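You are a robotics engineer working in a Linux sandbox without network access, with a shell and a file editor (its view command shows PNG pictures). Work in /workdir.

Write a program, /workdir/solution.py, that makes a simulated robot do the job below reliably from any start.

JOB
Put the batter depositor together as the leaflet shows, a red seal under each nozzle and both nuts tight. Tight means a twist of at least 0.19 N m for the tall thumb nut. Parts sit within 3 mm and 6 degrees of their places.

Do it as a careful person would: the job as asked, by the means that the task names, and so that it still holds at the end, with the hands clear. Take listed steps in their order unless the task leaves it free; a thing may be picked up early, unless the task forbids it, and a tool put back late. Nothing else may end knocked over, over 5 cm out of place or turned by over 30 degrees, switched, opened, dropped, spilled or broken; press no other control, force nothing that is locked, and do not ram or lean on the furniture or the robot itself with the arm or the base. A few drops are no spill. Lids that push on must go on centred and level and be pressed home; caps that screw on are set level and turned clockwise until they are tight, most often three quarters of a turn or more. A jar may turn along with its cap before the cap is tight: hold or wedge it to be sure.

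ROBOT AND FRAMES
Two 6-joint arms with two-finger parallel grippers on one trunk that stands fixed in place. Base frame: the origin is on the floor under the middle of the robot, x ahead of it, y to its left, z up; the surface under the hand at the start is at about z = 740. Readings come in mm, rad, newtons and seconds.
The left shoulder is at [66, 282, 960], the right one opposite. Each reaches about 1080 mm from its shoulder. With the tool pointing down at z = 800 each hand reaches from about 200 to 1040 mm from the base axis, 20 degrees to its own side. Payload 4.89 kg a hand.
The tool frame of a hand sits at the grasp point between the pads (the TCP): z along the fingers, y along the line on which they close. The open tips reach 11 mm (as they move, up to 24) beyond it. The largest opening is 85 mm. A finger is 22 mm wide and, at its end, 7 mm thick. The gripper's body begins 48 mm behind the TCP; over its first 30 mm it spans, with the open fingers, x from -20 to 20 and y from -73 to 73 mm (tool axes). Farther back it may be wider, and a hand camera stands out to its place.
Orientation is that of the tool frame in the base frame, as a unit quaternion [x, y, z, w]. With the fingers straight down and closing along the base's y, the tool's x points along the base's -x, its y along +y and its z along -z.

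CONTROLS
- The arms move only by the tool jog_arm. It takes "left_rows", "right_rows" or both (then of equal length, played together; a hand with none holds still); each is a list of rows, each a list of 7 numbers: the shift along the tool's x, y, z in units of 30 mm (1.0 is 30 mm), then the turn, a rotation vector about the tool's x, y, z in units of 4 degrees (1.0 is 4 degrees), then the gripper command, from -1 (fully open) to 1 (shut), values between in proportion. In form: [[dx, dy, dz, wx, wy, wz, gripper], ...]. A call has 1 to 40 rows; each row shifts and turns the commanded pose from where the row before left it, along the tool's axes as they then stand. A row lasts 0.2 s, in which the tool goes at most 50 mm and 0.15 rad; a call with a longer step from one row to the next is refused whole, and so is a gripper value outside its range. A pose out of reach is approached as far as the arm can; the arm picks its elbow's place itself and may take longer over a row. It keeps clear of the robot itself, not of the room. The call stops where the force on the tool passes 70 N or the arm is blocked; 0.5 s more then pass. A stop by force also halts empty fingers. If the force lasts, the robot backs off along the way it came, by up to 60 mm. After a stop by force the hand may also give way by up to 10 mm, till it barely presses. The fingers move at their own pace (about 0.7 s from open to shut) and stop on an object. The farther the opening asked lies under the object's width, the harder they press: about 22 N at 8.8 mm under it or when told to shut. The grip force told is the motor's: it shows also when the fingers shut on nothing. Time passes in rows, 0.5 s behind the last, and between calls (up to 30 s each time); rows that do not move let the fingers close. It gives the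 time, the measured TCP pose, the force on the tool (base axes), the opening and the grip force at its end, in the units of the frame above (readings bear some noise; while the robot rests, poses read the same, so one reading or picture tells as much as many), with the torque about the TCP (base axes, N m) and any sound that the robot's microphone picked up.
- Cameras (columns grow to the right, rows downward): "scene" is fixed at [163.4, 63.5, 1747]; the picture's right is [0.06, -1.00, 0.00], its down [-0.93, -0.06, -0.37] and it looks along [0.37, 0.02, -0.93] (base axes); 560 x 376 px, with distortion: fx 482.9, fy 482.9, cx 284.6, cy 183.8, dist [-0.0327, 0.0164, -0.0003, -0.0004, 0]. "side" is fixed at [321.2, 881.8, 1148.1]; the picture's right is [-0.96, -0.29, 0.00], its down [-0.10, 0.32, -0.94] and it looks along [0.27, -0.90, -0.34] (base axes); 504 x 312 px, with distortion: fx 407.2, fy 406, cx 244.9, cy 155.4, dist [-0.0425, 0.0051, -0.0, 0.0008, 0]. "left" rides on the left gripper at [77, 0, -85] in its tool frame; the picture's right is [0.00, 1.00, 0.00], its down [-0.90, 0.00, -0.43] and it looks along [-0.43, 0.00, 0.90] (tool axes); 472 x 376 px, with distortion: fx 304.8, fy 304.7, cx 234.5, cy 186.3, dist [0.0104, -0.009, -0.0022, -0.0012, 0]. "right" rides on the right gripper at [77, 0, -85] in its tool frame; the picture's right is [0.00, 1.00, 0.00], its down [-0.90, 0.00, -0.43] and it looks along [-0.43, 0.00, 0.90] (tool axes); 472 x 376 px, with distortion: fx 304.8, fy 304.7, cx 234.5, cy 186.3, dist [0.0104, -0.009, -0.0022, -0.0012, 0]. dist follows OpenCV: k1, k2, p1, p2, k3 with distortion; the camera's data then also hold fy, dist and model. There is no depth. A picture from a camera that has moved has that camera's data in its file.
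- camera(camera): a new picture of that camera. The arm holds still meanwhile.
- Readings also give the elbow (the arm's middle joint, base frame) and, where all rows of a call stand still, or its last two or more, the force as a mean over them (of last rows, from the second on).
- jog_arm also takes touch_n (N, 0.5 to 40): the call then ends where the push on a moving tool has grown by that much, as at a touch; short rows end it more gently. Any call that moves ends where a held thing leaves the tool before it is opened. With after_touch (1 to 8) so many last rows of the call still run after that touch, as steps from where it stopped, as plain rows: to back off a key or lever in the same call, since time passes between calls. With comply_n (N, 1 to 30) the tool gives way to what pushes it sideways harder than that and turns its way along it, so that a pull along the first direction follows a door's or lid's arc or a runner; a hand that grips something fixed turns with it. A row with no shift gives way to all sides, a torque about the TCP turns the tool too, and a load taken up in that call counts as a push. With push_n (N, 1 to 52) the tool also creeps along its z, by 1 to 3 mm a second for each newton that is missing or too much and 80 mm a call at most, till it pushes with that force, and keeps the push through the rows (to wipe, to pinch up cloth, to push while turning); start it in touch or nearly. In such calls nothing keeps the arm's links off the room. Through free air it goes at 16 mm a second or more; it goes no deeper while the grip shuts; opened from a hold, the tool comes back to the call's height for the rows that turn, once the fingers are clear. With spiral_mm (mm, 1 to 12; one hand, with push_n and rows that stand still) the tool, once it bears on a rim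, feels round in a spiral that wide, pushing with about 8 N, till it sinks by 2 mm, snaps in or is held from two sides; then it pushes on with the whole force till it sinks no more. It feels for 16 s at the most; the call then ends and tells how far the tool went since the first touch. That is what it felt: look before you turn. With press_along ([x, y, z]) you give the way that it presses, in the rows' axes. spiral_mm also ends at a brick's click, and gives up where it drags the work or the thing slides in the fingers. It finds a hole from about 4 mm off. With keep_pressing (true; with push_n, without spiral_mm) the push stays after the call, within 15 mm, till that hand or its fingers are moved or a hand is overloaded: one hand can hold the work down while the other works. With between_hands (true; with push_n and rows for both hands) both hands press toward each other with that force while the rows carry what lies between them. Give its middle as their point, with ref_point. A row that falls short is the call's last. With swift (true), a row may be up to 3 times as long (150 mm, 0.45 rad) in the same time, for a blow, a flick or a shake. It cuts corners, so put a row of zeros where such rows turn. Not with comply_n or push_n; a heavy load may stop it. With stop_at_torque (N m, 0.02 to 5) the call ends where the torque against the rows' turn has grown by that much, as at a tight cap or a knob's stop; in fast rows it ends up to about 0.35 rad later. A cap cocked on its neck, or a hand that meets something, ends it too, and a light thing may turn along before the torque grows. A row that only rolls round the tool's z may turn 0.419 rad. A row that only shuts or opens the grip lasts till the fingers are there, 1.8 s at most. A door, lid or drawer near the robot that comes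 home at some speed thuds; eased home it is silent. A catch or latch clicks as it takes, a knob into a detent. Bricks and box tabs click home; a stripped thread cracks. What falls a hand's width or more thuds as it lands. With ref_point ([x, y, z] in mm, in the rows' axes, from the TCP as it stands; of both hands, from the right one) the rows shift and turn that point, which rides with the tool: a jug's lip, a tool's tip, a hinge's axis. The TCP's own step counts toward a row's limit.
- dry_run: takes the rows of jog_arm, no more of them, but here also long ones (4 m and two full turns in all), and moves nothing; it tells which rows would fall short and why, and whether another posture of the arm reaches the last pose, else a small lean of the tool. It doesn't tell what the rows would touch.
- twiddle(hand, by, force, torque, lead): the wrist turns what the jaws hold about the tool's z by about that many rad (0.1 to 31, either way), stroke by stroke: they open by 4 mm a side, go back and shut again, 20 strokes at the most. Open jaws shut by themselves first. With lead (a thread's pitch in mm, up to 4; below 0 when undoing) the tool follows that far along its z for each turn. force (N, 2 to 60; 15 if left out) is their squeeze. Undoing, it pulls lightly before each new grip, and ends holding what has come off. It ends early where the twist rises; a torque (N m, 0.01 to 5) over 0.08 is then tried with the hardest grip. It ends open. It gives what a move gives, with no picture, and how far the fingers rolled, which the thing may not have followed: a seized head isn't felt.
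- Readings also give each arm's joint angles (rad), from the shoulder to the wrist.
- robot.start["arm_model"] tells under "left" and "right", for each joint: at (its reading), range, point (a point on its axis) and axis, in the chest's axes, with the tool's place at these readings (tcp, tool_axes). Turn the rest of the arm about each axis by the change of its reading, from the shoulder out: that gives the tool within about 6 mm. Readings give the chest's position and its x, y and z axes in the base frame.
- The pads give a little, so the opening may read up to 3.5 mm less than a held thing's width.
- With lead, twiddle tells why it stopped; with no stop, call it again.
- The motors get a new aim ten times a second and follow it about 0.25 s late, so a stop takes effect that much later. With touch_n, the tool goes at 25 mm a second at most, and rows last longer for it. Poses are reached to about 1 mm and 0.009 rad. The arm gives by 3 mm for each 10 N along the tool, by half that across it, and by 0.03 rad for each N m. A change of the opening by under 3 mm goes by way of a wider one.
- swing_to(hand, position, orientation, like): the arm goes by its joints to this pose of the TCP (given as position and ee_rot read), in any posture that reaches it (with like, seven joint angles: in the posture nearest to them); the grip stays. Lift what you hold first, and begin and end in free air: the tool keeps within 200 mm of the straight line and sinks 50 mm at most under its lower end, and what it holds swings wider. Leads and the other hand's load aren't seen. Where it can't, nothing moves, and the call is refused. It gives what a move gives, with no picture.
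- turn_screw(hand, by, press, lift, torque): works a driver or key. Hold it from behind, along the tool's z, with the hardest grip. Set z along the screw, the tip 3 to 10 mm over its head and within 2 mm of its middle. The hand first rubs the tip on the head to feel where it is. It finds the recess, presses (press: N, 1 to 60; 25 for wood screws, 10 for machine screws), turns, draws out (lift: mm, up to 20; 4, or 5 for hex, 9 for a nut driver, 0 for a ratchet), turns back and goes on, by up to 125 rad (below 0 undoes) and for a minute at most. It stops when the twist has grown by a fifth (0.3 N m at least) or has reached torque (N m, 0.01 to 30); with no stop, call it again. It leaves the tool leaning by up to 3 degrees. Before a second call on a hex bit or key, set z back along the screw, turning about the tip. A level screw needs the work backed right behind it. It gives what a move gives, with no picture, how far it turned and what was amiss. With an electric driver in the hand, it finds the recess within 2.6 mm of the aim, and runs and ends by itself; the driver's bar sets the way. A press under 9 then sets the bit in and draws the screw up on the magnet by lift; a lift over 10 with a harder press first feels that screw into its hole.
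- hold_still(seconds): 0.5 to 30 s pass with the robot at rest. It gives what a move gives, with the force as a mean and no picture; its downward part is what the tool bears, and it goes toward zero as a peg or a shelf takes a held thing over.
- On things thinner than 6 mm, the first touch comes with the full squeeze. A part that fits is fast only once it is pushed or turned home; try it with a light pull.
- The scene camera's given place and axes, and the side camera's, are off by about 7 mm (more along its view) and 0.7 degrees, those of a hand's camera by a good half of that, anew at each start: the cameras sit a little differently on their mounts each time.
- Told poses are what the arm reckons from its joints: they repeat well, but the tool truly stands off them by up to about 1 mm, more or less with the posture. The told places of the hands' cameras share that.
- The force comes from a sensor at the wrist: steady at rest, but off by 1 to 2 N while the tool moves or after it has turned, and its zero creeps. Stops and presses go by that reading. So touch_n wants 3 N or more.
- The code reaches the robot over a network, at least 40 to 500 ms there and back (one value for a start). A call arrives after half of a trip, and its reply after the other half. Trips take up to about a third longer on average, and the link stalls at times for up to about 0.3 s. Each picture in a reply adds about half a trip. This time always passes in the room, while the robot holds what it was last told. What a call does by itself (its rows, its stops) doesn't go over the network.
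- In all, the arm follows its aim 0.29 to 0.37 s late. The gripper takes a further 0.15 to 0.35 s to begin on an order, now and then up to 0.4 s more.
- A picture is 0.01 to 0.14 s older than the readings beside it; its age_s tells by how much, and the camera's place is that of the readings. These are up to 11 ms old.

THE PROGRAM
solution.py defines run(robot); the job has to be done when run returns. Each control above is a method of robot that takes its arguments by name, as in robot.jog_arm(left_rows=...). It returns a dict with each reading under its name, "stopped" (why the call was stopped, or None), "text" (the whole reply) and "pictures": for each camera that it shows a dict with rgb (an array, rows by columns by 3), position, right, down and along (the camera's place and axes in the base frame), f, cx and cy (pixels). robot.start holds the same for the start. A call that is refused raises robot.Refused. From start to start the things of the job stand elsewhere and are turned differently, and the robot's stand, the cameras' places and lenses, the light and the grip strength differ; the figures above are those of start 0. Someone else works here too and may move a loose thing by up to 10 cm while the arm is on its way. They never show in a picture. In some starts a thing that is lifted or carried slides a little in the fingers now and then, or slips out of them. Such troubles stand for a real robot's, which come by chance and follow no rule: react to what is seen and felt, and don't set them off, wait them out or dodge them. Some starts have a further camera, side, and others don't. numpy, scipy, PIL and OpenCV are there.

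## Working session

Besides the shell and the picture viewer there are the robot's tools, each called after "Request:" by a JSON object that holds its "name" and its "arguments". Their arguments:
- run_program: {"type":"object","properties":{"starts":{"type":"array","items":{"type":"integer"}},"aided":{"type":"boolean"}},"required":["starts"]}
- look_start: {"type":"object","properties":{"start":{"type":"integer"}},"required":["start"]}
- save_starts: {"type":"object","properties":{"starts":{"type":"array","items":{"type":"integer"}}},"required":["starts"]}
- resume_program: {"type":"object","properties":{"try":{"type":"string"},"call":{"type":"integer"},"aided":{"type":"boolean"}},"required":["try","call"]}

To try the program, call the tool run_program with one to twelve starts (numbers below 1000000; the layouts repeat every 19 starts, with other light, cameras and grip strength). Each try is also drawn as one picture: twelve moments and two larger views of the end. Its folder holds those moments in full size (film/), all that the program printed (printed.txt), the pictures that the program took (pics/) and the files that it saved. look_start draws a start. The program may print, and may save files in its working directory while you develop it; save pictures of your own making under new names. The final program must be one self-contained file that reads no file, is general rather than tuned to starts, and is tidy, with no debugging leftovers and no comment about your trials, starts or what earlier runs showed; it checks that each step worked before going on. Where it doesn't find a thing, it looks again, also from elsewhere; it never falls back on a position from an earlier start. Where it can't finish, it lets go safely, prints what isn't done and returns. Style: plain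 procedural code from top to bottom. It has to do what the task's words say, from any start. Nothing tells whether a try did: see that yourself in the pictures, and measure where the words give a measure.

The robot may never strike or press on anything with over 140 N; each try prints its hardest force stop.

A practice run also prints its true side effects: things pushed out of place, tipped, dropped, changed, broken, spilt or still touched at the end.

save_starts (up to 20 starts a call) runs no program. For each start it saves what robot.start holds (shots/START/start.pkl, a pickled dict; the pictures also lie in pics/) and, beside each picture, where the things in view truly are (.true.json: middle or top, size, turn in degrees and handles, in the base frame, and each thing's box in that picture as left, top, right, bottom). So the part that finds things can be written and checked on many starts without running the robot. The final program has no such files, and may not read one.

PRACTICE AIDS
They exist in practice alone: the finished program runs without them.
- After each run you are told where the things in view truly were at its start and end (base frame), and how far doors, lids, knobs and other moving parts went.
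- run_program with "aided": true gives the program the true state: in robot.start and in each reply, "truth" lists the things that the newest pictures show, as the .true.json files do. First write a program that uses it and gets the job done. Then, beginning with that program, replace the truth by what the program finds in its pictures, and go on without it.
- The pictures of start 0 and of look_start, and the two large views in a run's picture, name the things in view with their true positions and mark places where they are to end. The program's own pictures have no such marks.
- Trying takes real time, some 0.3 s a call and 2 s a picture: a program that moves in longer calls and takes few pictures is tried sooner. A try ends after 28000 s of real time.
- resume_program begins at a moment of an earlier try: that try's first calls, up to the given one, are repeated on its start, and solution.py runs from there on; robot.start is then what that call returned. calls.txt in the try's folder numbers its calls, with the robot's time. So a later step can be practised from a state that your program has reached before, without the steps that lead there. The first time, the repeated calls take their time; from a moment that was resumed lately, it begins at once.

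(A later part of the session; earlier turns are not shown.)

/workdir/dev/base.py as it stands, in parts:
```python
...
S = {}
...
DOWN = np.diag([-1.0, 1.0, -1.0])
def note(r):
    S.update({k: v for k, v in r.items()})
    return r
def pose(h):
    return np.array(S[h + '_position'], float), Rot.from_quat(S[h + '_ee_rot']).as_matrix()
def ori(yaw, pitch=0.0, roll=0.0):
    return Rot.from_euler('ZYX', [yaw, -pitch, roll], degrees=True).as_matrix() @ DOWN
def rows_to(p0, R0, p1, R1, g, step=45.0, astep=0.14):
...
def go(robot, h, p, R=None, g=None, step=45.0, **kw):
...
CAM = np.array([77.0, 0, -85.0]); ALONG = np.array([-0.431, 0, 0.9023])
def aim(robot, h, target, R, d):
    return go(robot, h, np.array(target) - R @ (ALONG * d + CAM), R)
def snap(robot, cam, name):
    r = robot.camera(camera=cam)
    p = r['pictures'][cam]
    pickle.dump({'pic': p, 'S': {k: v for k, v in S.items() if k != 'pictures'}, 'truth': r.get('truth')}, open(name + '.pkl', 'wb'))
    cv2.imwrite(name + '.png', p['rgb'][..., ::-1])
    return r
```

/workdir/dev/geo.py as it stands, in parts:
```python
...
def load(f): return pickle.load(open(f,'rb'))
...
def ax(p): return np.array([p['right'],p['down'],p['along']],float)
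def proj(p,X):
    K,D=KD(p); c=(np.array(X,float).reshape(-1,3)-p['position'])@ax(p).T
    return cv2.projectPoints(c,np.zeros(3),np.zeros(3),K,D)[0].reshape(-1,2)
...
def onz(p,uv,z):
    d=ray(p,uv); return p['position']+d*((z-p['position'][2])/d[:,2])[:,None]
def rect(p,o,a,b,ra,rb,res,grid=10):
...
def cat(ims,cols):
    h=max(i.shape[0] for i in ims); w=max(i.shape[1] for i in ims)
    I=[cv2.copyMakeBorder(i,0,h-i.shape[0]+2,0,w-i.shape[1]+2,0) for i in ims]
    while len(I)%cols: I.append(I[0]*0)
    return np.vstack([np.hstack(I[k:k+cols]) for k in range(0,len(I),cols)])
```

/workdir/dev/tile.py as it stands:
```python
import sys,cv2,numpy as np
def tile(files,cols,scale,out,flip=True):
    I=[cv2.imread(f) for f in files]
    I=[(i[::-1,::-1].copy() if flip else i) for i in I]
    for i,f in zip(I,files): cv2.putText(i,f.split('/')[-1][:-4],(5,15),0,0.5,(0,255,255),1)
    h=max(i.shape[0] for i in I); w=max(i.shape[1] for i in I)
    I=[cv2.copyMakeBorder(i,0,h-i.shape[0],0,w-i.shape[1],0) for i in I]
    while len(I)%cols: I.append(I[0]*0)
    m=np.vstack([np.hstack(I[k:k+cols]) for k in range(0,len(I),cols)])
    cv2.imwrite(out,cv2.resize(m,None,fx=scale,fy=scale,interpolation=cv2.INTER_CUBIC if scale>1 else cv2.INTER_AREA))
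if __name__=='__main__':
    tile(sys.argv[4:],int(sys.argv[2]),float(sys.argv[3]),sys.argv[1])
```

Request:
{"name": "run_program", "arguments": {"starts": [0], "aided": true}}

```text
start 0: the program ran to its end; ended at 142 s after 99 calls; force stops 0; side effects: none; picture: runs/005_start0/film.png
truly, at the start (base frame, mm): depositor body middle [602.0, 84.0, 793.0], turned -88.0 degrees; slide valve middle [425.0, -184.0, 754.0], turned -173.0 degrees; stop pin middle [718.0, 134.0, 757.0], turned -59.0 degrees; red seal middle [527.0, 345.0, 744.0], turned 88.0 degrees; steel nozzle middle [729.0, 80.0, 759.0], turned -15.0 degrees; red seal middle [396.0, 181.0, 744.0], turned 67.0 degrees; steel nozzle middle [632.0, -159.0, 759.0], turned -46.0 degrees; red seal middle [616.0, 329.0, 744.0], turned -127.0 degrees; steel nozzle middle [723.0, -182.0, 759.0], turned -170.0 degrees; red seal middle [712.0, 362.0, 744.0], turned 131.0 degrees; steel nozzle middle [749.0, -280.0, 759.0], turned -36.0 degrees; clamp plate middle [501.0, 189.0, 744.0], turned -89.0 degrees; tall thumb nut middle [734.0, -40.0, 754.0], turned 89.0 degrees; tall thumb nut middle [712.0, 20.0, 754.0], turned 71.0 degrees; pin block middle [730.0, 245.0, 751.0], turned -90.0 degrees; leaflet middle [879.0, 0.0, 873.0], turned -90.0 degrees
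truly, at the end (base frame, mm): depositor body middle [602.0, 84.0, 793.0], turned -88.0 degrees; slide valve middle [425.0, -184.0, 754.0], turned -173.0 degrees; stop pin middle [718.0, 134.0, 757.0], turned -59.0 degrees; red seal middle [527.0, 345.0, 744.0], turned 88.0 degrees; steel nozzle middle [729.0, 80.0, 759.0], turned -15.0 degrees; red seal middle [396.0, 181.0, 744.0], turned 67.0 degrees; steel nozzle middle [632.0, -159.0, 759.0], turned -46.0 degrees; red seal middle [616.0, 329.0, 744.0], turned -127.0 degrees; steel nozzle middle [723.0, -182.0, 759.0], turned -170.0 degrees; red seal middle [712.0, 362.0, 744.0], turned 131.0 degrees; steel nozzle middle [749.0, -280.0, 759.0], turned -36.0 degrees; clamp plate middle [501.0, 189.0, 744.0], turned -89.0 degrees; tall thumb nut middle [734.0, -40.0, 754.0], turned 89.0 degrees; tall thumb nut middle [712.0, 20.0, 754.0], turned 71.0 degrees; grinding cone middle [525.0, -510.0, 751.0], turned -90.0 degrees; grinding ring middle [605.0, -500.0, 755.0], turned -90.0 degrees
left go [ 500  450 1080] at [ 499.5  450.1 1080.6] rerr [0.23 0.11 0.  ] F [-0.3, -0.1, -0.3] w 85.1 t 1.6
right go [ 600 -100  900] at [ 600.4 -100.1  899.5] rerr [ 0.24 -0.08  0.16] F [-2.4, 1.1, 5.8] w 85.1 t 5.0
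right go [ 600 -100  900] at [ 599.7 -100.2  899.9] rerr [-0.4  -0.08 -0.4 ] F [-1.7, 1.0, 6.3] w 85.1 t 6.1
right go [ 600 -100  900] at [ 599.6 -100.2  900.7] rerr [ 0.16 -0.    0.16] F [-1.9, 0.8, 6.0] w 85.1 t 7.3
right go [ 600 -100  900] at [600.5 -98.9 899.6] rerr [ 0.16 -0.    0.16] F [-2.5, 0.8, 5.4] w 85.1 t 8.4
right go [ 600 -100  900] at [ 600.4 -100.1  899.7] rerr [ 0.16 -0.    0.16] F [-2.7, 0.7, 6.0] w 85.1 t 9.5
zero [600.4, -100.1, 899.7] [-0.707, 0.708, -0.001, -0.001]
zero [600.4, -100.0, 899.7] [-0.707, 0.708, -0.001, -0.001]
.3 [599.5, -101.1, 899.6] [-0.707, 0.708, -0.001, -0.001]
.3 [599.5, -101.1, 899.6] [-0.707, 0.708, -0.001, -0.001]
.3 [599.5, -101.1, 899.6] [-0.707, 0.708, -0.001, -0.001]
.3 [599.5, -101.1, 899.6] [-0.707, 0.708, -0.001, -0.001]
.3 [599.5, -101.1, 899.6] [-0.707, 0.708, -0.001, -0.001]
.3 [599.5, -101.1, 899.6] [-0.707, 0.708, -0.001, -0.001]
hold [599.5, -101.1, 899.6] [-0.707, 0.708, -0.001, -0.001]
right go [ 750 -200  850] at [ 750.8 -198.8  850.1] rerr [-0.43 -0.19 -0.15] F [-0.9, 1.2, 1.8] w 85.1 t 24.1
right go [ 750 -200  850] at [ 750.5 -199.8  849.9] rerr [ 0.15  0.49 -0.15] F [-1.0, 0.7, 1.2] w 85.1 t 25.3
right go [ 750 -200  850] at [ 749.8 -199.8  849.9] rerr [ 0.25 -0.07  0.42] F [-0.8, 0.9, 1.2] w 85.1 t 26.4
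right go [ 750 -200  850] at [ 749.8 -200.   849.8] rerr [-0.32 -0.17 -0.04] F [-0.8, 1.1, 1.3] w 85.1 t 27.6
right go [ 750 -200  850] at [ 749.9 -200.3  850.8] rerr [ 0.13 -0.09 -0.04] F [-0.5, 0.8, 1.1] w 85.1 t 28.7
zero [749.9, -200.3, 850.6] [-0.174, 0.985, -0.002, -0.001]
zero [749.9, -200.3, 850.7] [-0.174, 0.985, -0.002, -0.001]
.3 [749.9, -200.3, 850.6] [-0.174, 0.985, -0.002, -0.001]
.3 [749.9, -200.3, 850.7] [-0.174, 0.985, -0.002, -0.001]
.3 [749.9, -200.3, 850.6] [-0.174, 0.985, -0.002, -0.001]
.3 [749.9, -200.3, 850.7] [-0.174, 0.985, -0.002, -0.001]
.3 [749.9, -200.3, 850.6] [-0.174, 0.985, -0.002, -0.001]
.3 [749.9, -200.3, 850.6] [-0.174, 0.985, -0.002, -0.001]
hold [749.9, -200.3, 850.7] [-0.174, 0.985, -0.002, -0.001]
-0.5 64.0 0.1 42.1
0 41.9 0.1 44.1
0.3 30.1 0.0 46.1
0.6 17.3 0.1 48.0
1 0.0 17.5 50.0
```

```bash
cd /workdir; cat dev/base.py - > solution.py <<'E'
def run(robot):
    note(robot.start)
    go(robot, 'right', [650, -150, 900], ori(0))
    L = []
    def do(tag, rows, **kw):
        note(robot.jog_arm(right_rows=[[r[0]/30, r[1]/30, r[2]/30, r[3]/4, r[4]/4, r[5]/4, -1] for r in rows], **kw))
        p, R = pose('right')
        L.append((tag, p - [650, -150, 900], np.degrees(Rot.from_matrix(R @ DOWN.T).as_rotvec()), S['right_joint angles'], S['right_force']))
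    for d, n in ((0.3, 10), (-0.3, 10), (1, 6), (-1, 6), (3, 3), (-3, 3)):
        for k in range(n): do('y%+.1f' % d, [[0, d, 0, 0, 0, 0]])
    for d, n in ((0.5, 6), (-0.5, 6)):
        for k in range(n): do('x%+.1f' % -d, [[d, 0, 0, 0, 0, 0]])
    for d, n in ((0.15, 6), (-0.15, 6)):
        for k in range(n): do('rz%+.2f' % -d, [[0, 0, 0, 0, 0, d]])
    for k in range(8): do('updown', [[0, 0, -10, 0, 0, 0], [0]*6, [0, 0, 5, 0, 0, 0], [0, 0, 5, 0, 0, 0]])
    for k in range(6): do('down4', [[0, 0, 4, 0, 0, 0]])
    for k in range(6): do('down4t', [[0, 0, 2, 0, 0, 0]] * 2, touch_n=5)
    for k in range(6): do('down4s', [[0, 0, .5, 0, 0, 0]] * 8)
    pickle.dump(L, open('L.pkl', 'wb'))
E
```

```text
(no output)
```

Request:
{"name": "run_program", "arguments": {"starts": [0], "aided": true}}

```text
start 0: the program ran to its end; ended at 116 s after 89 calls; force stops 0; side effects: none; picture: runs/006_start0/film.png
truly, at the start (base frame, mm): depositor body middle [602.0, 84.0, 793.0], turned -88.0 degrees; slide valve middle [425.0, -184.0, 754.0], turned -173.0 degrees; stop pin middle [718.0, 134.0, 757.0], turned -59.0 degrees; red seal middle [527.0, 345.0, 744.0], turned 88.0 degrees; steel nozzle middle [729.0, 80.0, 759.0], turned -15.0 degrees; red seal middle [396.0, 181.0, 744.0], turned 67.0 degrees; steel nozzle middle [632.0, -159.0, 759.0], turned -46.0 degrees; red seal middle [616.0, 329.0, 744.0], turned -127.0 degrees; steel nozzle middle [723.0, -182.0, 759.0], turned -170.0 degrees; red seal middle [712.0, 362.0, 744.0], turned 131.0 degrees; steel nozzle middle [749.0, -280.0, 759.0], turned -36.0 degrees; clamp plate middle [501.0, 189.0, 744.0], turned -89.0 degrees; tall thumb nut middle [734.0, -40.0, 754.0], turned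 89.0 degrees; tall thumb nut middle [712.0, 20.0, 754.0], turned 71.0 degrees; pin block middle [730.0, 245.0, 751.0], turned -90.0 degrees; leaflet middle [879.0, 0.0, 873.0], turned -90.0 degrees
truly, at the end (base frame, mm): depositor body middle [602.0, 84.0, 793.0], turned -88.0 degrees; slide valve middle [425.0, -184.0, 754.0], turned -173.0 degrees; stop pin middle [718.0, 134.0, 757.0], turned -59.0 degrees; red seal middle [527.0, 345.0, 744.0], turned 88.0 degrees; steel nozzle middle [729.0, 80.0, 759.0], turned -15.0 degrees; red seal middle [396.0, 181.0, 744.0], turned 67.0 degrees; steel nozzle middle [632.0, -159.0, 759.0], turned -46.0 degrees; red seal middle [616.0, 329.0, 744.0], turned -127.0 degrees; steel nozzle middle [723.0, -182.0, 759.0], turned -170.0 degrees; red seal middle [712.0, 362.0, 744.0], turned 131.0 degrees; steel nozzle middle [749.0, -280.0, 759.0], turned -36.0 degrees; clamp plate middle [501.0, 189.0, 744.0], turned -89.0 degrees; tall thumb nut middle [734.0, -40.0, 754.0], turned 89.0 degrees; tall thumb nut middle [712.0, 20.0, 754.0], turned 71.0 degrees; leaflet middle [879.0, 0.0, 873.0], turned -90.0 degrees; bronze bush middle [695.0, -485.0, 760.0], turned -90.0 degrees
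right go [ 650 -150  900] at [ 649.5 -149.9  900.3] rerr [ 0.11 -0.11  0.  ] F [-0.4, 0.5, 0.0] w 85.1 t 1.9
```

```bash
cd /workdir; python3 -c "
import pickle,numpy as np
L=pickle.load(open('runs/006_start0/L.pkl','rb'))
q0=np.array(L[0][3])
for t,p,r,q,f in L: print(t,'%.1f %.1f %.1f |'%tuple(p),'%.1f %.1f %.1f |'%tuple(r),*np.round((np.array(q)-q0)*1000).astype(int)[[0,1,3,4,5,6]])
"
```

```text
y+0.3 -0.5 0.1 0.0 | 0.0 0.0 0.0 | 0 0 0 0 0 0
y+0.3 -0.7 1.4 -0.2 | 0.0 0.0 0.0 | 1 0 -2 -1 0 1
y+0.3 -0.7 1.4 -0.3 | 0.0 0.0 0.0 | 1 0 -2 -1 0 1
y+0.3 -0.7 1.4 -0.3 | 0.0 0.0 0.0 | 1 0 -2 -1 0 1
y+0.3 -0.7 1.4 -0.2 | 0.0 0.0 0.0 | 1 0 -2 -1 0 1
y+0.3 -0.9 2.1 0.0 | 0.0 0.0 0.0 | 3 2 -4 -1 0 3
y+0.3 -0.9 2.1 -0.1 | 0.0 0.0 0.0 | 3 2 -4 -1 0 3
y+0.3 -0.9 2.1 0.0 | 0.0 0.0 0.0 | 3 2 -4 -1 0 3
y+0.3 -0.6 3.0 -0.1 | 0.0 0.0 0.0 | 5 2 -4 -1 0 5
y+0.3 -0.6 3.0 -0.1 | 0.0 0.0 0.0 | 5 2 -4 -1 0 5
y-0.3 -0.6 3.0 -0.1 | 0.0 0.0 0.0 | 5 2 -4 -1 0 5
y-0.3 -0.6 3.0 -0.1 | 0.0 0.0 0.0 | 5 2 -4 -1 0 5
y-0.3 -0.7 2.2 -0.3 | 0.0 0.0 0.0 | 3 2 -4 -1 0 3
y-0.3 -0.7 2.2 -0.3 | 0.0 0.0 0.0 | 3 2 -4 -1 0 3
y-0.3 -0.7 2.2 -0.3 | 0.0 0.0 0.0 | 3 2 -4 -1 0 3
y-0.3 -0.7 1.2 -0.1 | 0.0 0.0 0.0 | 1 0 -2 -1 0 1
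y-0.3 -0.7 1.3 -0.1 | 0.0 0.0 0.0 | 1 0 -2 -1 0 1
y-0.3 -0.7 1.3 -0.1 | 0.0 0.0 0.0 | 1 0 -2 -1 0 1
y-0.3 -0.6 0.4 -0.2 | 0.0 0.0 0.0 | 0 0 0 0 0 0
y-0.3 -0.6 0.5 -0.1 | 0.0 0.0 0.0 | 0 0 0 0 0 0
y+1.0 -0.5 1.3 -0.1 | 0.0 0.0 0.0 | 1 0 -2 -1 0 1
y+1.0 -0.7 2.3 -0.1 | 0.0 0.0 0.0 | 3 2 -4 -1 0 3
y+1.0 0.5 3.3 -0.1 | 0.0 0.0 0.0 | 5 4 -7 -3 0 5
y+1.0 0.2 4.4 0.0 | 0.0 0.0 0.0 | 7 6 -9 -3 0 7
y+1.0 0.1 5.6 -0.1 | 0.0 0.0 0.0 | 7 6 -11 -3 0 7
y+1.0 0.2 6.4 -0.1 | 0.0 0.0 0.0 | 8 7 -11 -5 0 8
y-1.0 0.0 5.6 -0.1 | 0.0 0.0 0.0 | 7 6 -11 -3 0 8
y-1.0 0.1 4.6 -0.1 | 0.0 0.0 0.0 | 7 6 -9 -3 0 7
y-1.0 -0.9 3.5 -0.2 | 0.0 0.0 0.0 | 5 2 -4 -1 0 5
y-1.0 -0.6 2.6 0.0 | 0.0 0.0 0.0 | 3 2 -4 -1 0 3
y-1.0 -0.6 1.5 -0.1 | 0.0 0.0 0.0 | 1 0 -2 -1 0 1
y-1.0 -0.6 0.4 -0.1 | 0.0 0.0 0.0 | 0 0 -2 -1 0 0
y+3.0 -0.5 3.6 0.1 | 0.0 0.0 0.0 | 5 2 -5 -3 0 5
y+3.0 0.0 6.3 0.2 | 0.0 0.0 0.0 | 8 6 -12 -5 0 8
y+3.0 -0.2 9.2 0.4 | 0.0 0.0 0.0 | 14 9 -16 -7 0 14
y-3.0 0.2 6.4 0.3 | 0.0 0.0 0.0 | 8 6 -11 -5 0 8
y-3.0 -0.7 3.3 0.2 | 0.0 0.0 0.0 | 5 2 -5 -3 0 5
y-3.0 -0.6 0.3 0.3 | 0.0 0.0 0.0 | 0 0 -2 -1 0 0
x-0.5 -0.5 0.4 0.4 | 0.0 0.0 0.0 | 0 0 -2 -1 0 0
x-0.5 -1.4 0.1 0.3 | 0.0 0.0 0.0 | 0 -1 2 0 0 0
x-0.5 -1.3 0.1 0.2 | 0.0 0.0 0.0 | 0 -1 2 0 0 0
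x-0.5 -2.5 0.2 0.2 | 0.0 0.0 0.0 | 0 -3 5 0 0 0
x-0.5 -2.5 0.2 0.2 | 0.0 0.0 0.0 | 0 -3 5 0 0 0
x-0.5 -3.3 0.1 0.1 | 0.0 0.0 0.0 | 0 -5 7 2 0 1
x+0.5 -2.5 0.1 0.2 | 0.0 0.0 0.0 | 0 -3 5 0 0 0
x+0.5 -2.5 0.1 0.2 | 0.0 0.0 0.0 | 0 -3 5 0 0 0
x+0.5 -1.3 0.3 0.3 | 0.0 0.0 0.0 | 0 -1 2 0 0 0
x+0.5 -1.3 0.3 0.3 | 0.0 0.0 0.0 | 0 -1 2 0 0 0
x+0.5 -0.6 0.4 0.1 | 0.0 0.0 0.0 | 0 0 -2 -1 0 0
x+0.5 -0.6 0.4 0.0 | 0.0 0.0 0.0 | 0 0 -2 -1 0 0
rz-0.15 -0.6 0.4 0.0 | 0.0 0.0 0.0 | 0 0 -2 -1 0 0
rz-0.15 -0.6 0.4 0.0 | 0.0 0.0 0.0 | 0 0 -2 -1 0 0
rz-0.15 -0.6 0.5 0.0 | 0.0 0.0 -0.5 | 0 0 -2 -1 0 8
rz-0.15 -0.6 0.5 0.0 | 0.0 0.0 -0.5 | 0 0 -2 -1 0 8
rz-0.15 -0.6 0.5 0.0 | 0.0 0.0 -0.5 | 0 0 -2 -1 0 8
rz-0.15 -0.6 0.5 0.0 | 0.0 0.0 -1.0 | 0 0 -2 -1 0 17
rz+0.15 -0.6 0.5 0.0 | 0.0 0.0 -1.0 | 0 0 -2 -1 0 17
rz+0.15 -0.6 0.5 0.0 | 0.0 0.0 -0.5 | 0 0 -2 -1 0 8
rz+0.15 -0.6 0.5 0.0 | 0.0 0.0 -0.5 | 0 0 -2 -1 0 8
rz+0.15 -0.6 0.5 0.0 | 0.0 0.0 -0.5 | 0 0 -2 -1 0 8
rz+0.15 -0.6 0.5 0.0 | 0.0 0.0 0.0 | 0 0 -2 -1 0 0
rz+0.15 -0.6 0.5 0.0 | 0.0 0.0 0.0 | 0 0 -2 -1 0 0
updown -0.6 0.6 0.2 | 0.0 0.0 0.0 | 0 0 -2 -1 0 0
updown -0.6 0.3 -0.2 | 0.0 0.0 0.0 | 0 0 0 0 0 0
updown -0.7 0.3 -0.1 | 0.0 0.0 0.0 | 0 0 0 0 0 0
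updown -0.7 0.4 0.1 | 0.0 0.0 0.0 | 0 0 0 -1 0 0
updown -0.4 0.5 -0.1 | 0.0 0.0 0.0 | 0 0 -2 -1 0 0
updown -0.4 0.5 0.3 | 0.0 0.0 0.0 | 0 0 -2 -1 0 0
updown -0.3 0.8 0.1 | 0.0 0.0 0.0 | 0 0 -2 -1 0 0
updown -0.3 0.3 -0.2 | 0.0 0.0 0.0 | 0 0 -2 -1 0 0
down4 -0.3 0.2 -3.9 | 0.0 0.0 0.0 | 0 6 3 7 0 0
down4 -0.4 0.2 -8.1 | 0.0 0.0 0.0 | 0 11 7 18 0 0
down4 -0.3 0.3 -12.0 | 0.0 0.0 0.0 | 0 14 12 27 0 0
down4 -0.4 0.3 -16.0 | 0.0 0.0 0.0 | 0 20 16 35 0 0
down4 -0.3 0.2 -20.1 | 0.0 0.0 0.0 | 0 25 19 44 0 0
down4 -0.3 0.2 -23.7 | 0.0 0.0 0.0 | 0 30 23 53 0 0
down4t -0.3 0.4 -27.9 | 0.0 0.0 0.0 | 0 35 26 61 0 0
down4t -0.4 0.4 -31.9 | 0.0 0.0 0.0 | 0 41 30 70 0 0
down4t -0.4 0.4 -35.8 | 0.0 0.0 0.0 | 0 46 33 79 0 0
down4t -0.5 0.2 -39.6 | 0.0 0.0 0.0 | 0 51 37 88 0 0
down4t -0.5 0.4 -44.1 | 0.0 0.0 0.0 | 0 56 42 98 0 0
down4t -0.3 0.5 -48.2 | 0.0 0.0 0.0 | 0 62 45 107 0 0
down4s -0.3 0.3 -51.7 | 0.0 0.0 0.0 | 0 67 47 114 0 0
down4s -0.2 0.7 -55.5 | 0.0 0.0 0.0 | 0 74 51 123 0 0
down4s -0.1 0.8 -60.0 | 0.0 0.0 0.0 | 0 79 52 133 0 0
down4s -0.3 0.8 -63.9 | 0.0 0.0 0.0 | 0 86 56 142 0 0
down4s -0.2 0.9 -68.2 | 0.0 0.0 0.0 | 0 91 59 150 0 0
down4s -0.2 -0.1 -71.6 | 0.0 0.0 0.0 | 0 96 63 157 0 0
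```

```bash
cd /workdir; d=runs/005_start0; python3 dev/tile.py dev/a.png 4 1 $d/cal_right_{00,01,03,05,07,09,10,11}.png $d/cal_left_{00,09}.png $d/fing_30.png $d/fing_0.png
```

```text
(no output)
```

View /workdir/dev/a.png

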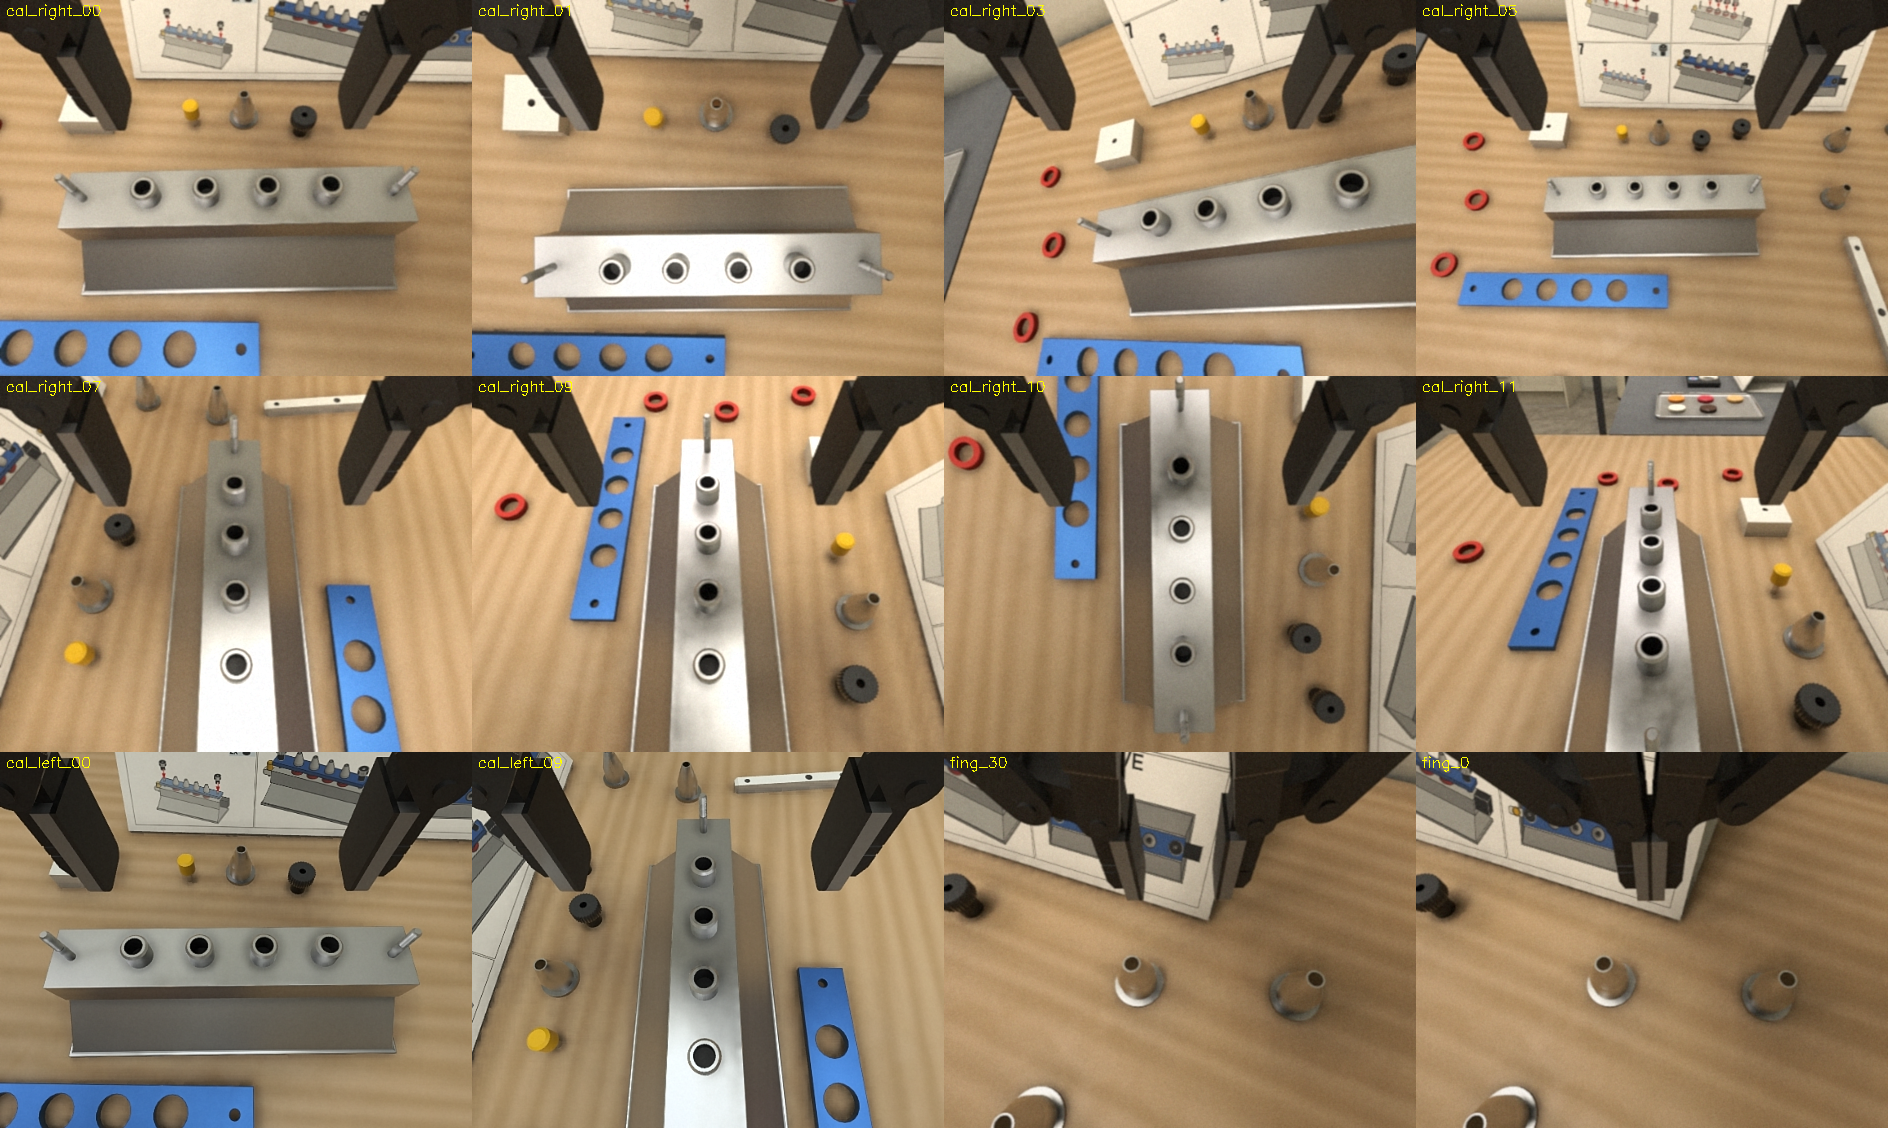

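```bash
cd /workdir; cat > dev/t2.py <<'E'
from geo import *
from scipy.optimize import least_squares
from scipy.ndimage import map_coordinates
from scipy.spatial.transform import Rotation as Rot
d='../runs/005_start0/'
b=np.array([602,84,828.]); yaw=np.radians(2.4); u=np.array([-np.sin(yaw),np.cos(yaw),0])
an=np.linspace(0,2*np.pi,32,endpoint=False); ring=np.c_[np.cos(an),np.sin(an),0*an]
def holes(p):
    g=p['rgb'].astype(np.float32).mean(2); lg=cv2.GaussianBlur(np.log(g+20),(0,0),1)
    C=b+np.outer([-63,-21,21,63],u)
    i=proj(p,C[:,None]+ring*3.5);o=proj(p,C[:,None]+ring*6.8)
    sh=np.mgrid[-22:23,-22:23].reshape(2,-1).T
    f=lambda q,im=lg:map_coordinates(im,[q[...,1],q[...,0]],order=1,mode='nearest')
    sc=(f(o+sh[:,None])-f(i+sh[:,None])).mean(1); s=sh[sc.argmax()]
    out=[];ims=[]
    for c in C:
        c=onz(p,proj(p,c)+s,828)[0]; r0=5.5
        for it,w in enumerate((1.5,1.2,1.0,1.0)):
            rr=r0+np.linspace(-w,w,41)
            q=proj(p,c+ring[:,None]*rr[None,:,None]).reshape(32,41,2)
            pr=map_coordinates(cv2.GaussianBlur(g,(0,0),0.5),[q[...,1],q[...,0]],order=3)
            gr=np.gradient(pr,axis=1); k=gr.argmax(1); e=rr[k]
            A=np.c_[ring[:,:2],np.ones(32)]; x=least_squares(lambda x:A@x-e,[0,0,r0],loss='cauchy',f_scale=0.15).x
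            pts=c+ring*e[:,None]
            c=c+[x[0],x[1],0]; r0=x[2]
        out.append((proj(p,c)[0],r0,np.std(A@x-e),np.linalg.norm(c-p['position'])))
        im=rect(p,c,[1,0,0],[0,1,0],(-11,11),(-11,11),0.2,0)
        for t in pts: im[int(round((11-(t-c)[1])/.2)),int(round(((t-c)[0]+11)/.2))]=(0,0,255)
        ims.append(im)
    return out,ims
IM=[];CAL={}
for h in ('right','left'):
    P=[load(d+'cal_%s_%02d.pkl'%(h,k))['pic'] for k in range(14)]
    O=[]
    for p in P:
        o,ims=holes(p);O.append(o);IM+=ims
    def cor(p,x):
        p=dict(p);M=ax(p); p['position']=p['position']+x[:3]@M; p['right'],p['down'],p['along']=Rot.from_rotvec(np.radians(x[3:6])).as_matrix()@M; return p
    def res(x,idx):
        uu=np.array([-np.sin(np.radians(x[9])),np.cos(np.radians(x[9])),np.radians(x[11])]); C=x[6:9]+np.outer(np.array([-1.5,-.5,.5,1.5])*x[10],uu)
        return np.concatenate([(proj(cor(P[k],x),C)-np.array([t[0] for t in O[k]])).ravel() for k in idx])
    for idx in (range(14),[0,1,2,5,7,9,10,11],[0,5,6,7,8,9,12,13,2],[0,2,3,4,5,9,11]):
        s=least_squares(res,[0,0,0,0,0,0,*b,2.4,42,0],args=(idx,),loss='soft_l1',f_scale=0.3)
        print(h,s.x,np.std(s.fun).round(3))
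        if len(idx)==14:
            CAL[h]=s.x;print(np.sqrt((s.fun.reshape(14,-1)**2).mean(1)), np.median([t[1] for o in O for t in o]))
            print('sd',np.sqrt(np.diag(np.linalg.inv(s.jac.T@s.jac)))*0.3)
pickle.dump(CAL,open('cal0.pkl','wb'))
cv2.imwrite('a.png',cat(IM,16))
E
cd dev; python3 t2.py
```

```text
right [ -1.26  -2.75  -3.85   0.02  -0.21  -0.34 602.64  84.24 828.11   2.44  42.01   0.08] 0.179
[0.15 0.17 0.06 0.12 0.17 0.08 0.27 0.1  0.15 0.23 0.12 0.37 0.1  0.17] 5.482891689072597
sd [0.21 0.2  0.28 0.05 0.06 0.09 0.04 0.04 0.11 0.1  0.07 0.09]
right [ -1.08  -2.76  -4.56   0.04  -0.16  -0.48 602.59  84.22 828.33   2.28  42.1    0.13] 0.157
right [ -1.23  -2.63  -4.26   0.01  -0.2   -0.21 602.68  84.27 828.15   2.58  42.09   0.08] 0.146
right [ -0.96  -2.94  -3.71   0.05  -0.13  -0.21 602.56  84.22 828.09   2.55  42.01   0.02] 0.165
left [ -3.2    2.08   4.01   0.06  -0.04  -0.11 602.68  84.85 827.74   2.46  41.99   0.07] 0.129
[0.14 0.08 0.16 0.07 0.05 0.14 0.25 0.05 0.11 0.1  0.08 0.14 0.18 0.09] 5.908954277995887
sd [0.18 0.21 0.24 0.06 0.05 0.07 0.04 0.04 0.1  0.08 0.06 0.08]
left [ -3.13   2.21   4.44   0.01  -0.03  -0.03 602.71  84.83 827.67   2.52  41.91   0.07] 0.096
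left [ -3.19   2.22   2.79   0.04  -0.03  -0.35 602.68  84.83 827.94   2.21  42.23   0.14] 0.138
left [ -3.2    2.24   3.87  -0.    -0.04  -0.14 602.7   84.83 827.66   2.44  42.04   0.1 ] 0.107
```

View /workdir/dev/a.png

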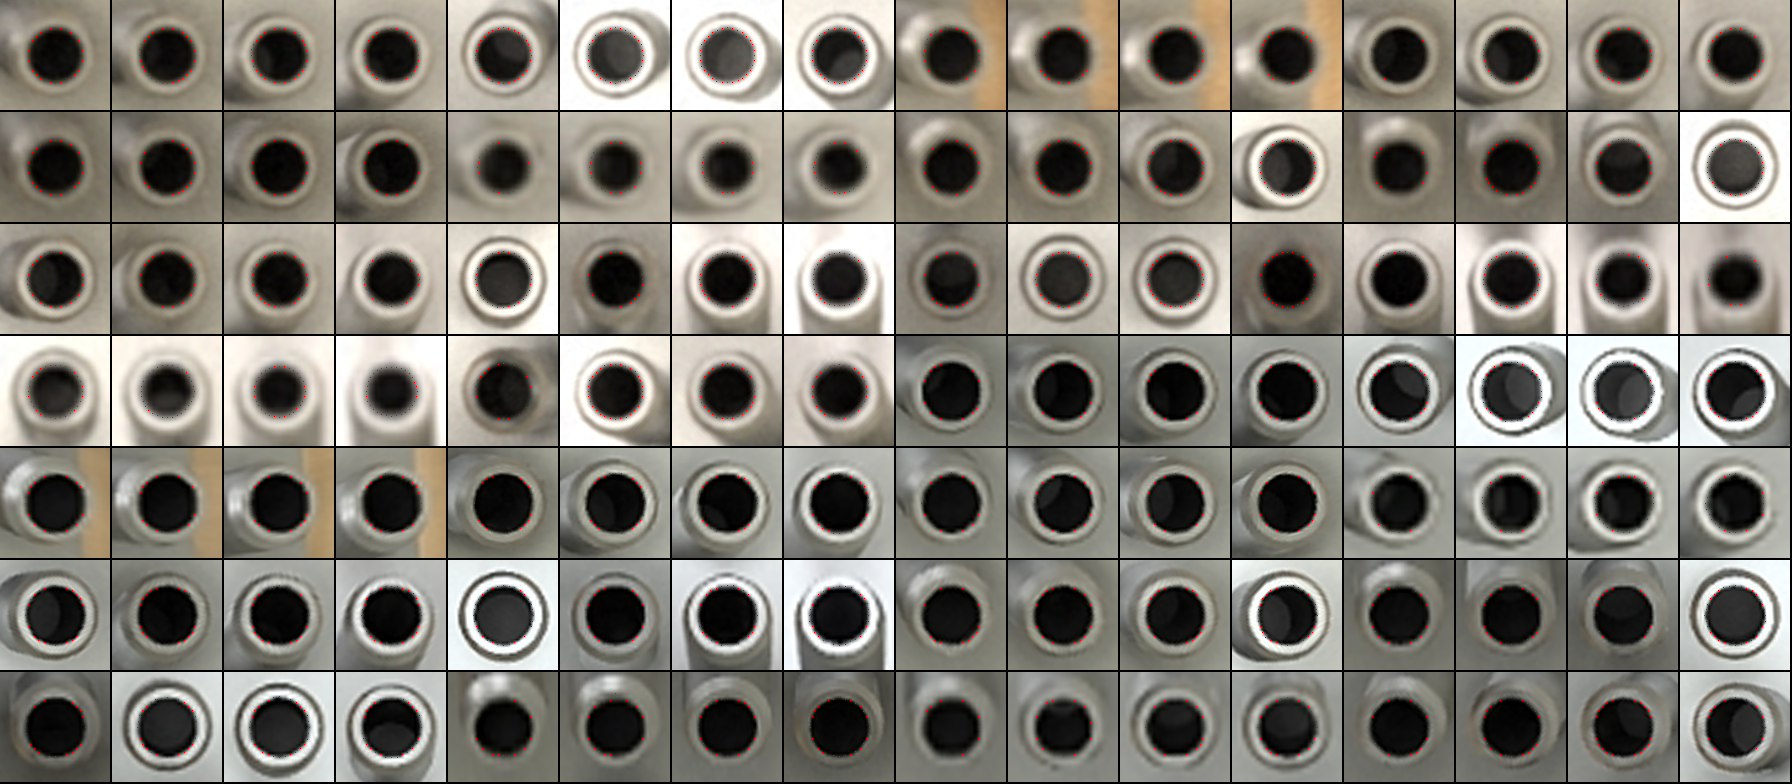

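```bash
cd /workdir; cat > dev/t3.py <<'E'
from geo import *
from scipy.spatial.transform import Rotation as Rot
CAL=load('cal0.pkl')
def cor(p,x):
    p=dict(p);M=ax(p); p['position']=p['position']+x[:3]@M; p['right'],p['down'],p['along']=Rot.from_rotvec(np.radians(x[3:6])).as_matrix()@M; return p
d='../runs/004_start0/'
P={n:cor(load(d+n+'.pkl')['pic'],CAL['left' if n in('end_l','pin','nut') else 'right']) for n in 'end_r end_l top front front_r valve valve_a valve_b pin nut end_r2'.split()}
Z=np.array([0,0,1.])
yaw=np.radians(2.45); u=np.array([-np.sin(yaw),np.cos(yaw),0]); v=np.cross(u,Z); bl=np.array([602.68,84.85,739.74]); br=np.array([602.64,84.24,740.1])
if __name__=='__main__':
  w=np.array([np.cos(np.radians(7)),np.sin(np.radians(7)),0]); wv=np.cross(Z,w)
  a=rect(P['valve'],[425,-184,752],w,wv,(-170,170),(-25,25),0.2,5*2)
  c=cat([rect(P['valve_a'],np.array([425,-184,740])-wv*7.5,w,Z,(-170,-90),(-10,40),0.15,5),rect(P['valve_a'],np.array([425,-184,740])-wv*13,w,Z,(-170,-90),(-10,40),0.15,5),rect(P['valve_b'],np.array([425,-184,740])-wv*7.5,w,Z,(90,170),(-10,40),0.15,5)],3)
  b=cat([rect(P['end_l'],bl+u*124,v,Z,(-27,27),(35,80),0.1,5),rect(P['end_r'],br-u*124,v,Z,(-27,27),(35,80),0.1,5),rect(P['front_r'],br,-u,Z,(45,125),(60,115),0.15,5)],3)
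  p=cor(load('../runs/005_start0/cal_left_07.pkl')['pic'],CAL['left'])
  yaw=np.radians(1); u=np.array([-np.sin(yaw),np.cos(yaw),0]); v=np.cross(u,Z)
  e=rect(p,[501,189,748],u,v,(-140,140),(-25,25),0.17,10)
  cv2.imwrite('a.png',np.vstack([cv2.copyMakeBorder(i,0,2,0,1700-i.shape[1],0) for i in (a,c,b,e)]))
E
cd dev; python3 t3.py
```

```text
(no output)
```

View /workdir/dev/a.png

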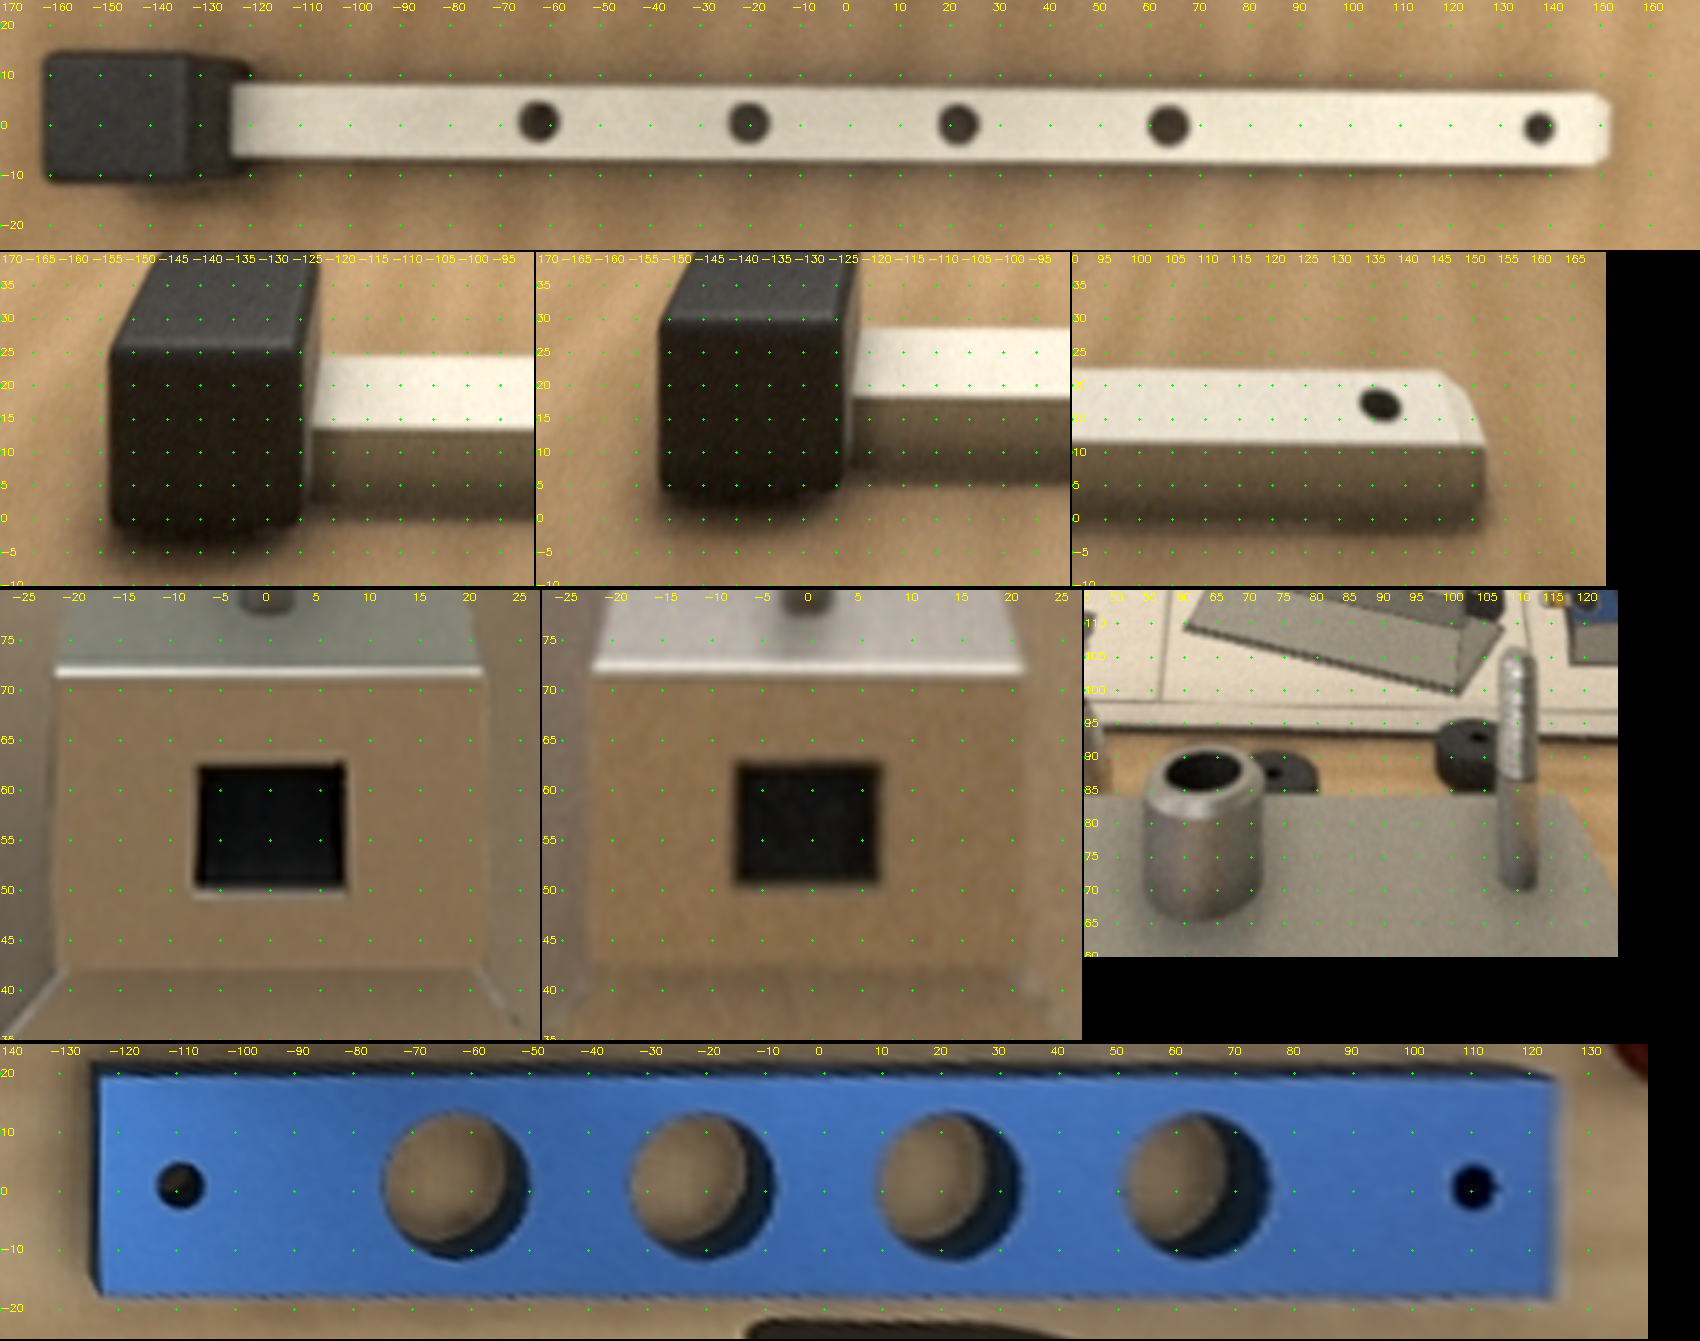

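```bash
cd /workdir; cat dev/base.py - > solution.py <<'E'
import io, contextlib
def run(robot):
  with contextlib.redirect_stdout(io.StringIO()):
    note(robot.start)
    T = {t['name']: t for t in robot.start['truth']}
    R = ori(0, -15)
    k = 0
    for x, yl, yr in ((430, 340, -170), (620, 340, -170), (810, 340, -170), (810, 85, -425), (620, 85, -425), (430, 85, -425)):
        rows = {}
        for h, y in (('left', yl), ('right', yr)):
            rows[h + '_rows'] = rows_to(*pose(h), np.array([x, y, 1160.]) - R @ CAM, R, -1)
        n = max(len(v) for v in rows.values())
        for v in rows.values(): v += [[0, 0, 0, 0, 0, 0, -1]] * (n + 1 - len(v))
        note(robot.jog_arm(**rows))
        for h in ('left', 'right'):
            snap(robot, h, 'sv_%s_%d' % (h, k))
        k += 1
    b = np.array(T['depositor body']['centre']); yaw = (T['depositor body']['yaw'] + 180) % 180 - 90
    top = np.array([b[0], b[1], 828.])
    go(robot, 'left', [500, 450, 1080], ori(0))
    for h, s in (('right', 1), ('left', -1)):
        go(robot, h, [550, -s * 150, 1000], ori(0), -1)
        k = 0
        for yw, pt, rl, d in ((-70, 0, 0, 200), (0, 0, 25, 210), (0, 20, 0, 200), (0, 0, -25, 210), (0, 0, 0, 330), (90, 20, 0, 200), (90, 0, 0, 190)):
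            aim(robot, h, top, ori(yaw + s * yw, pt, rl), d); snap(robot, h, 'cal_%s_%02d' % (h, k)); k += 1
        go(robot, h, [500, -s * 450, 1080], ori(0))
E
```

```text
(no output)
```

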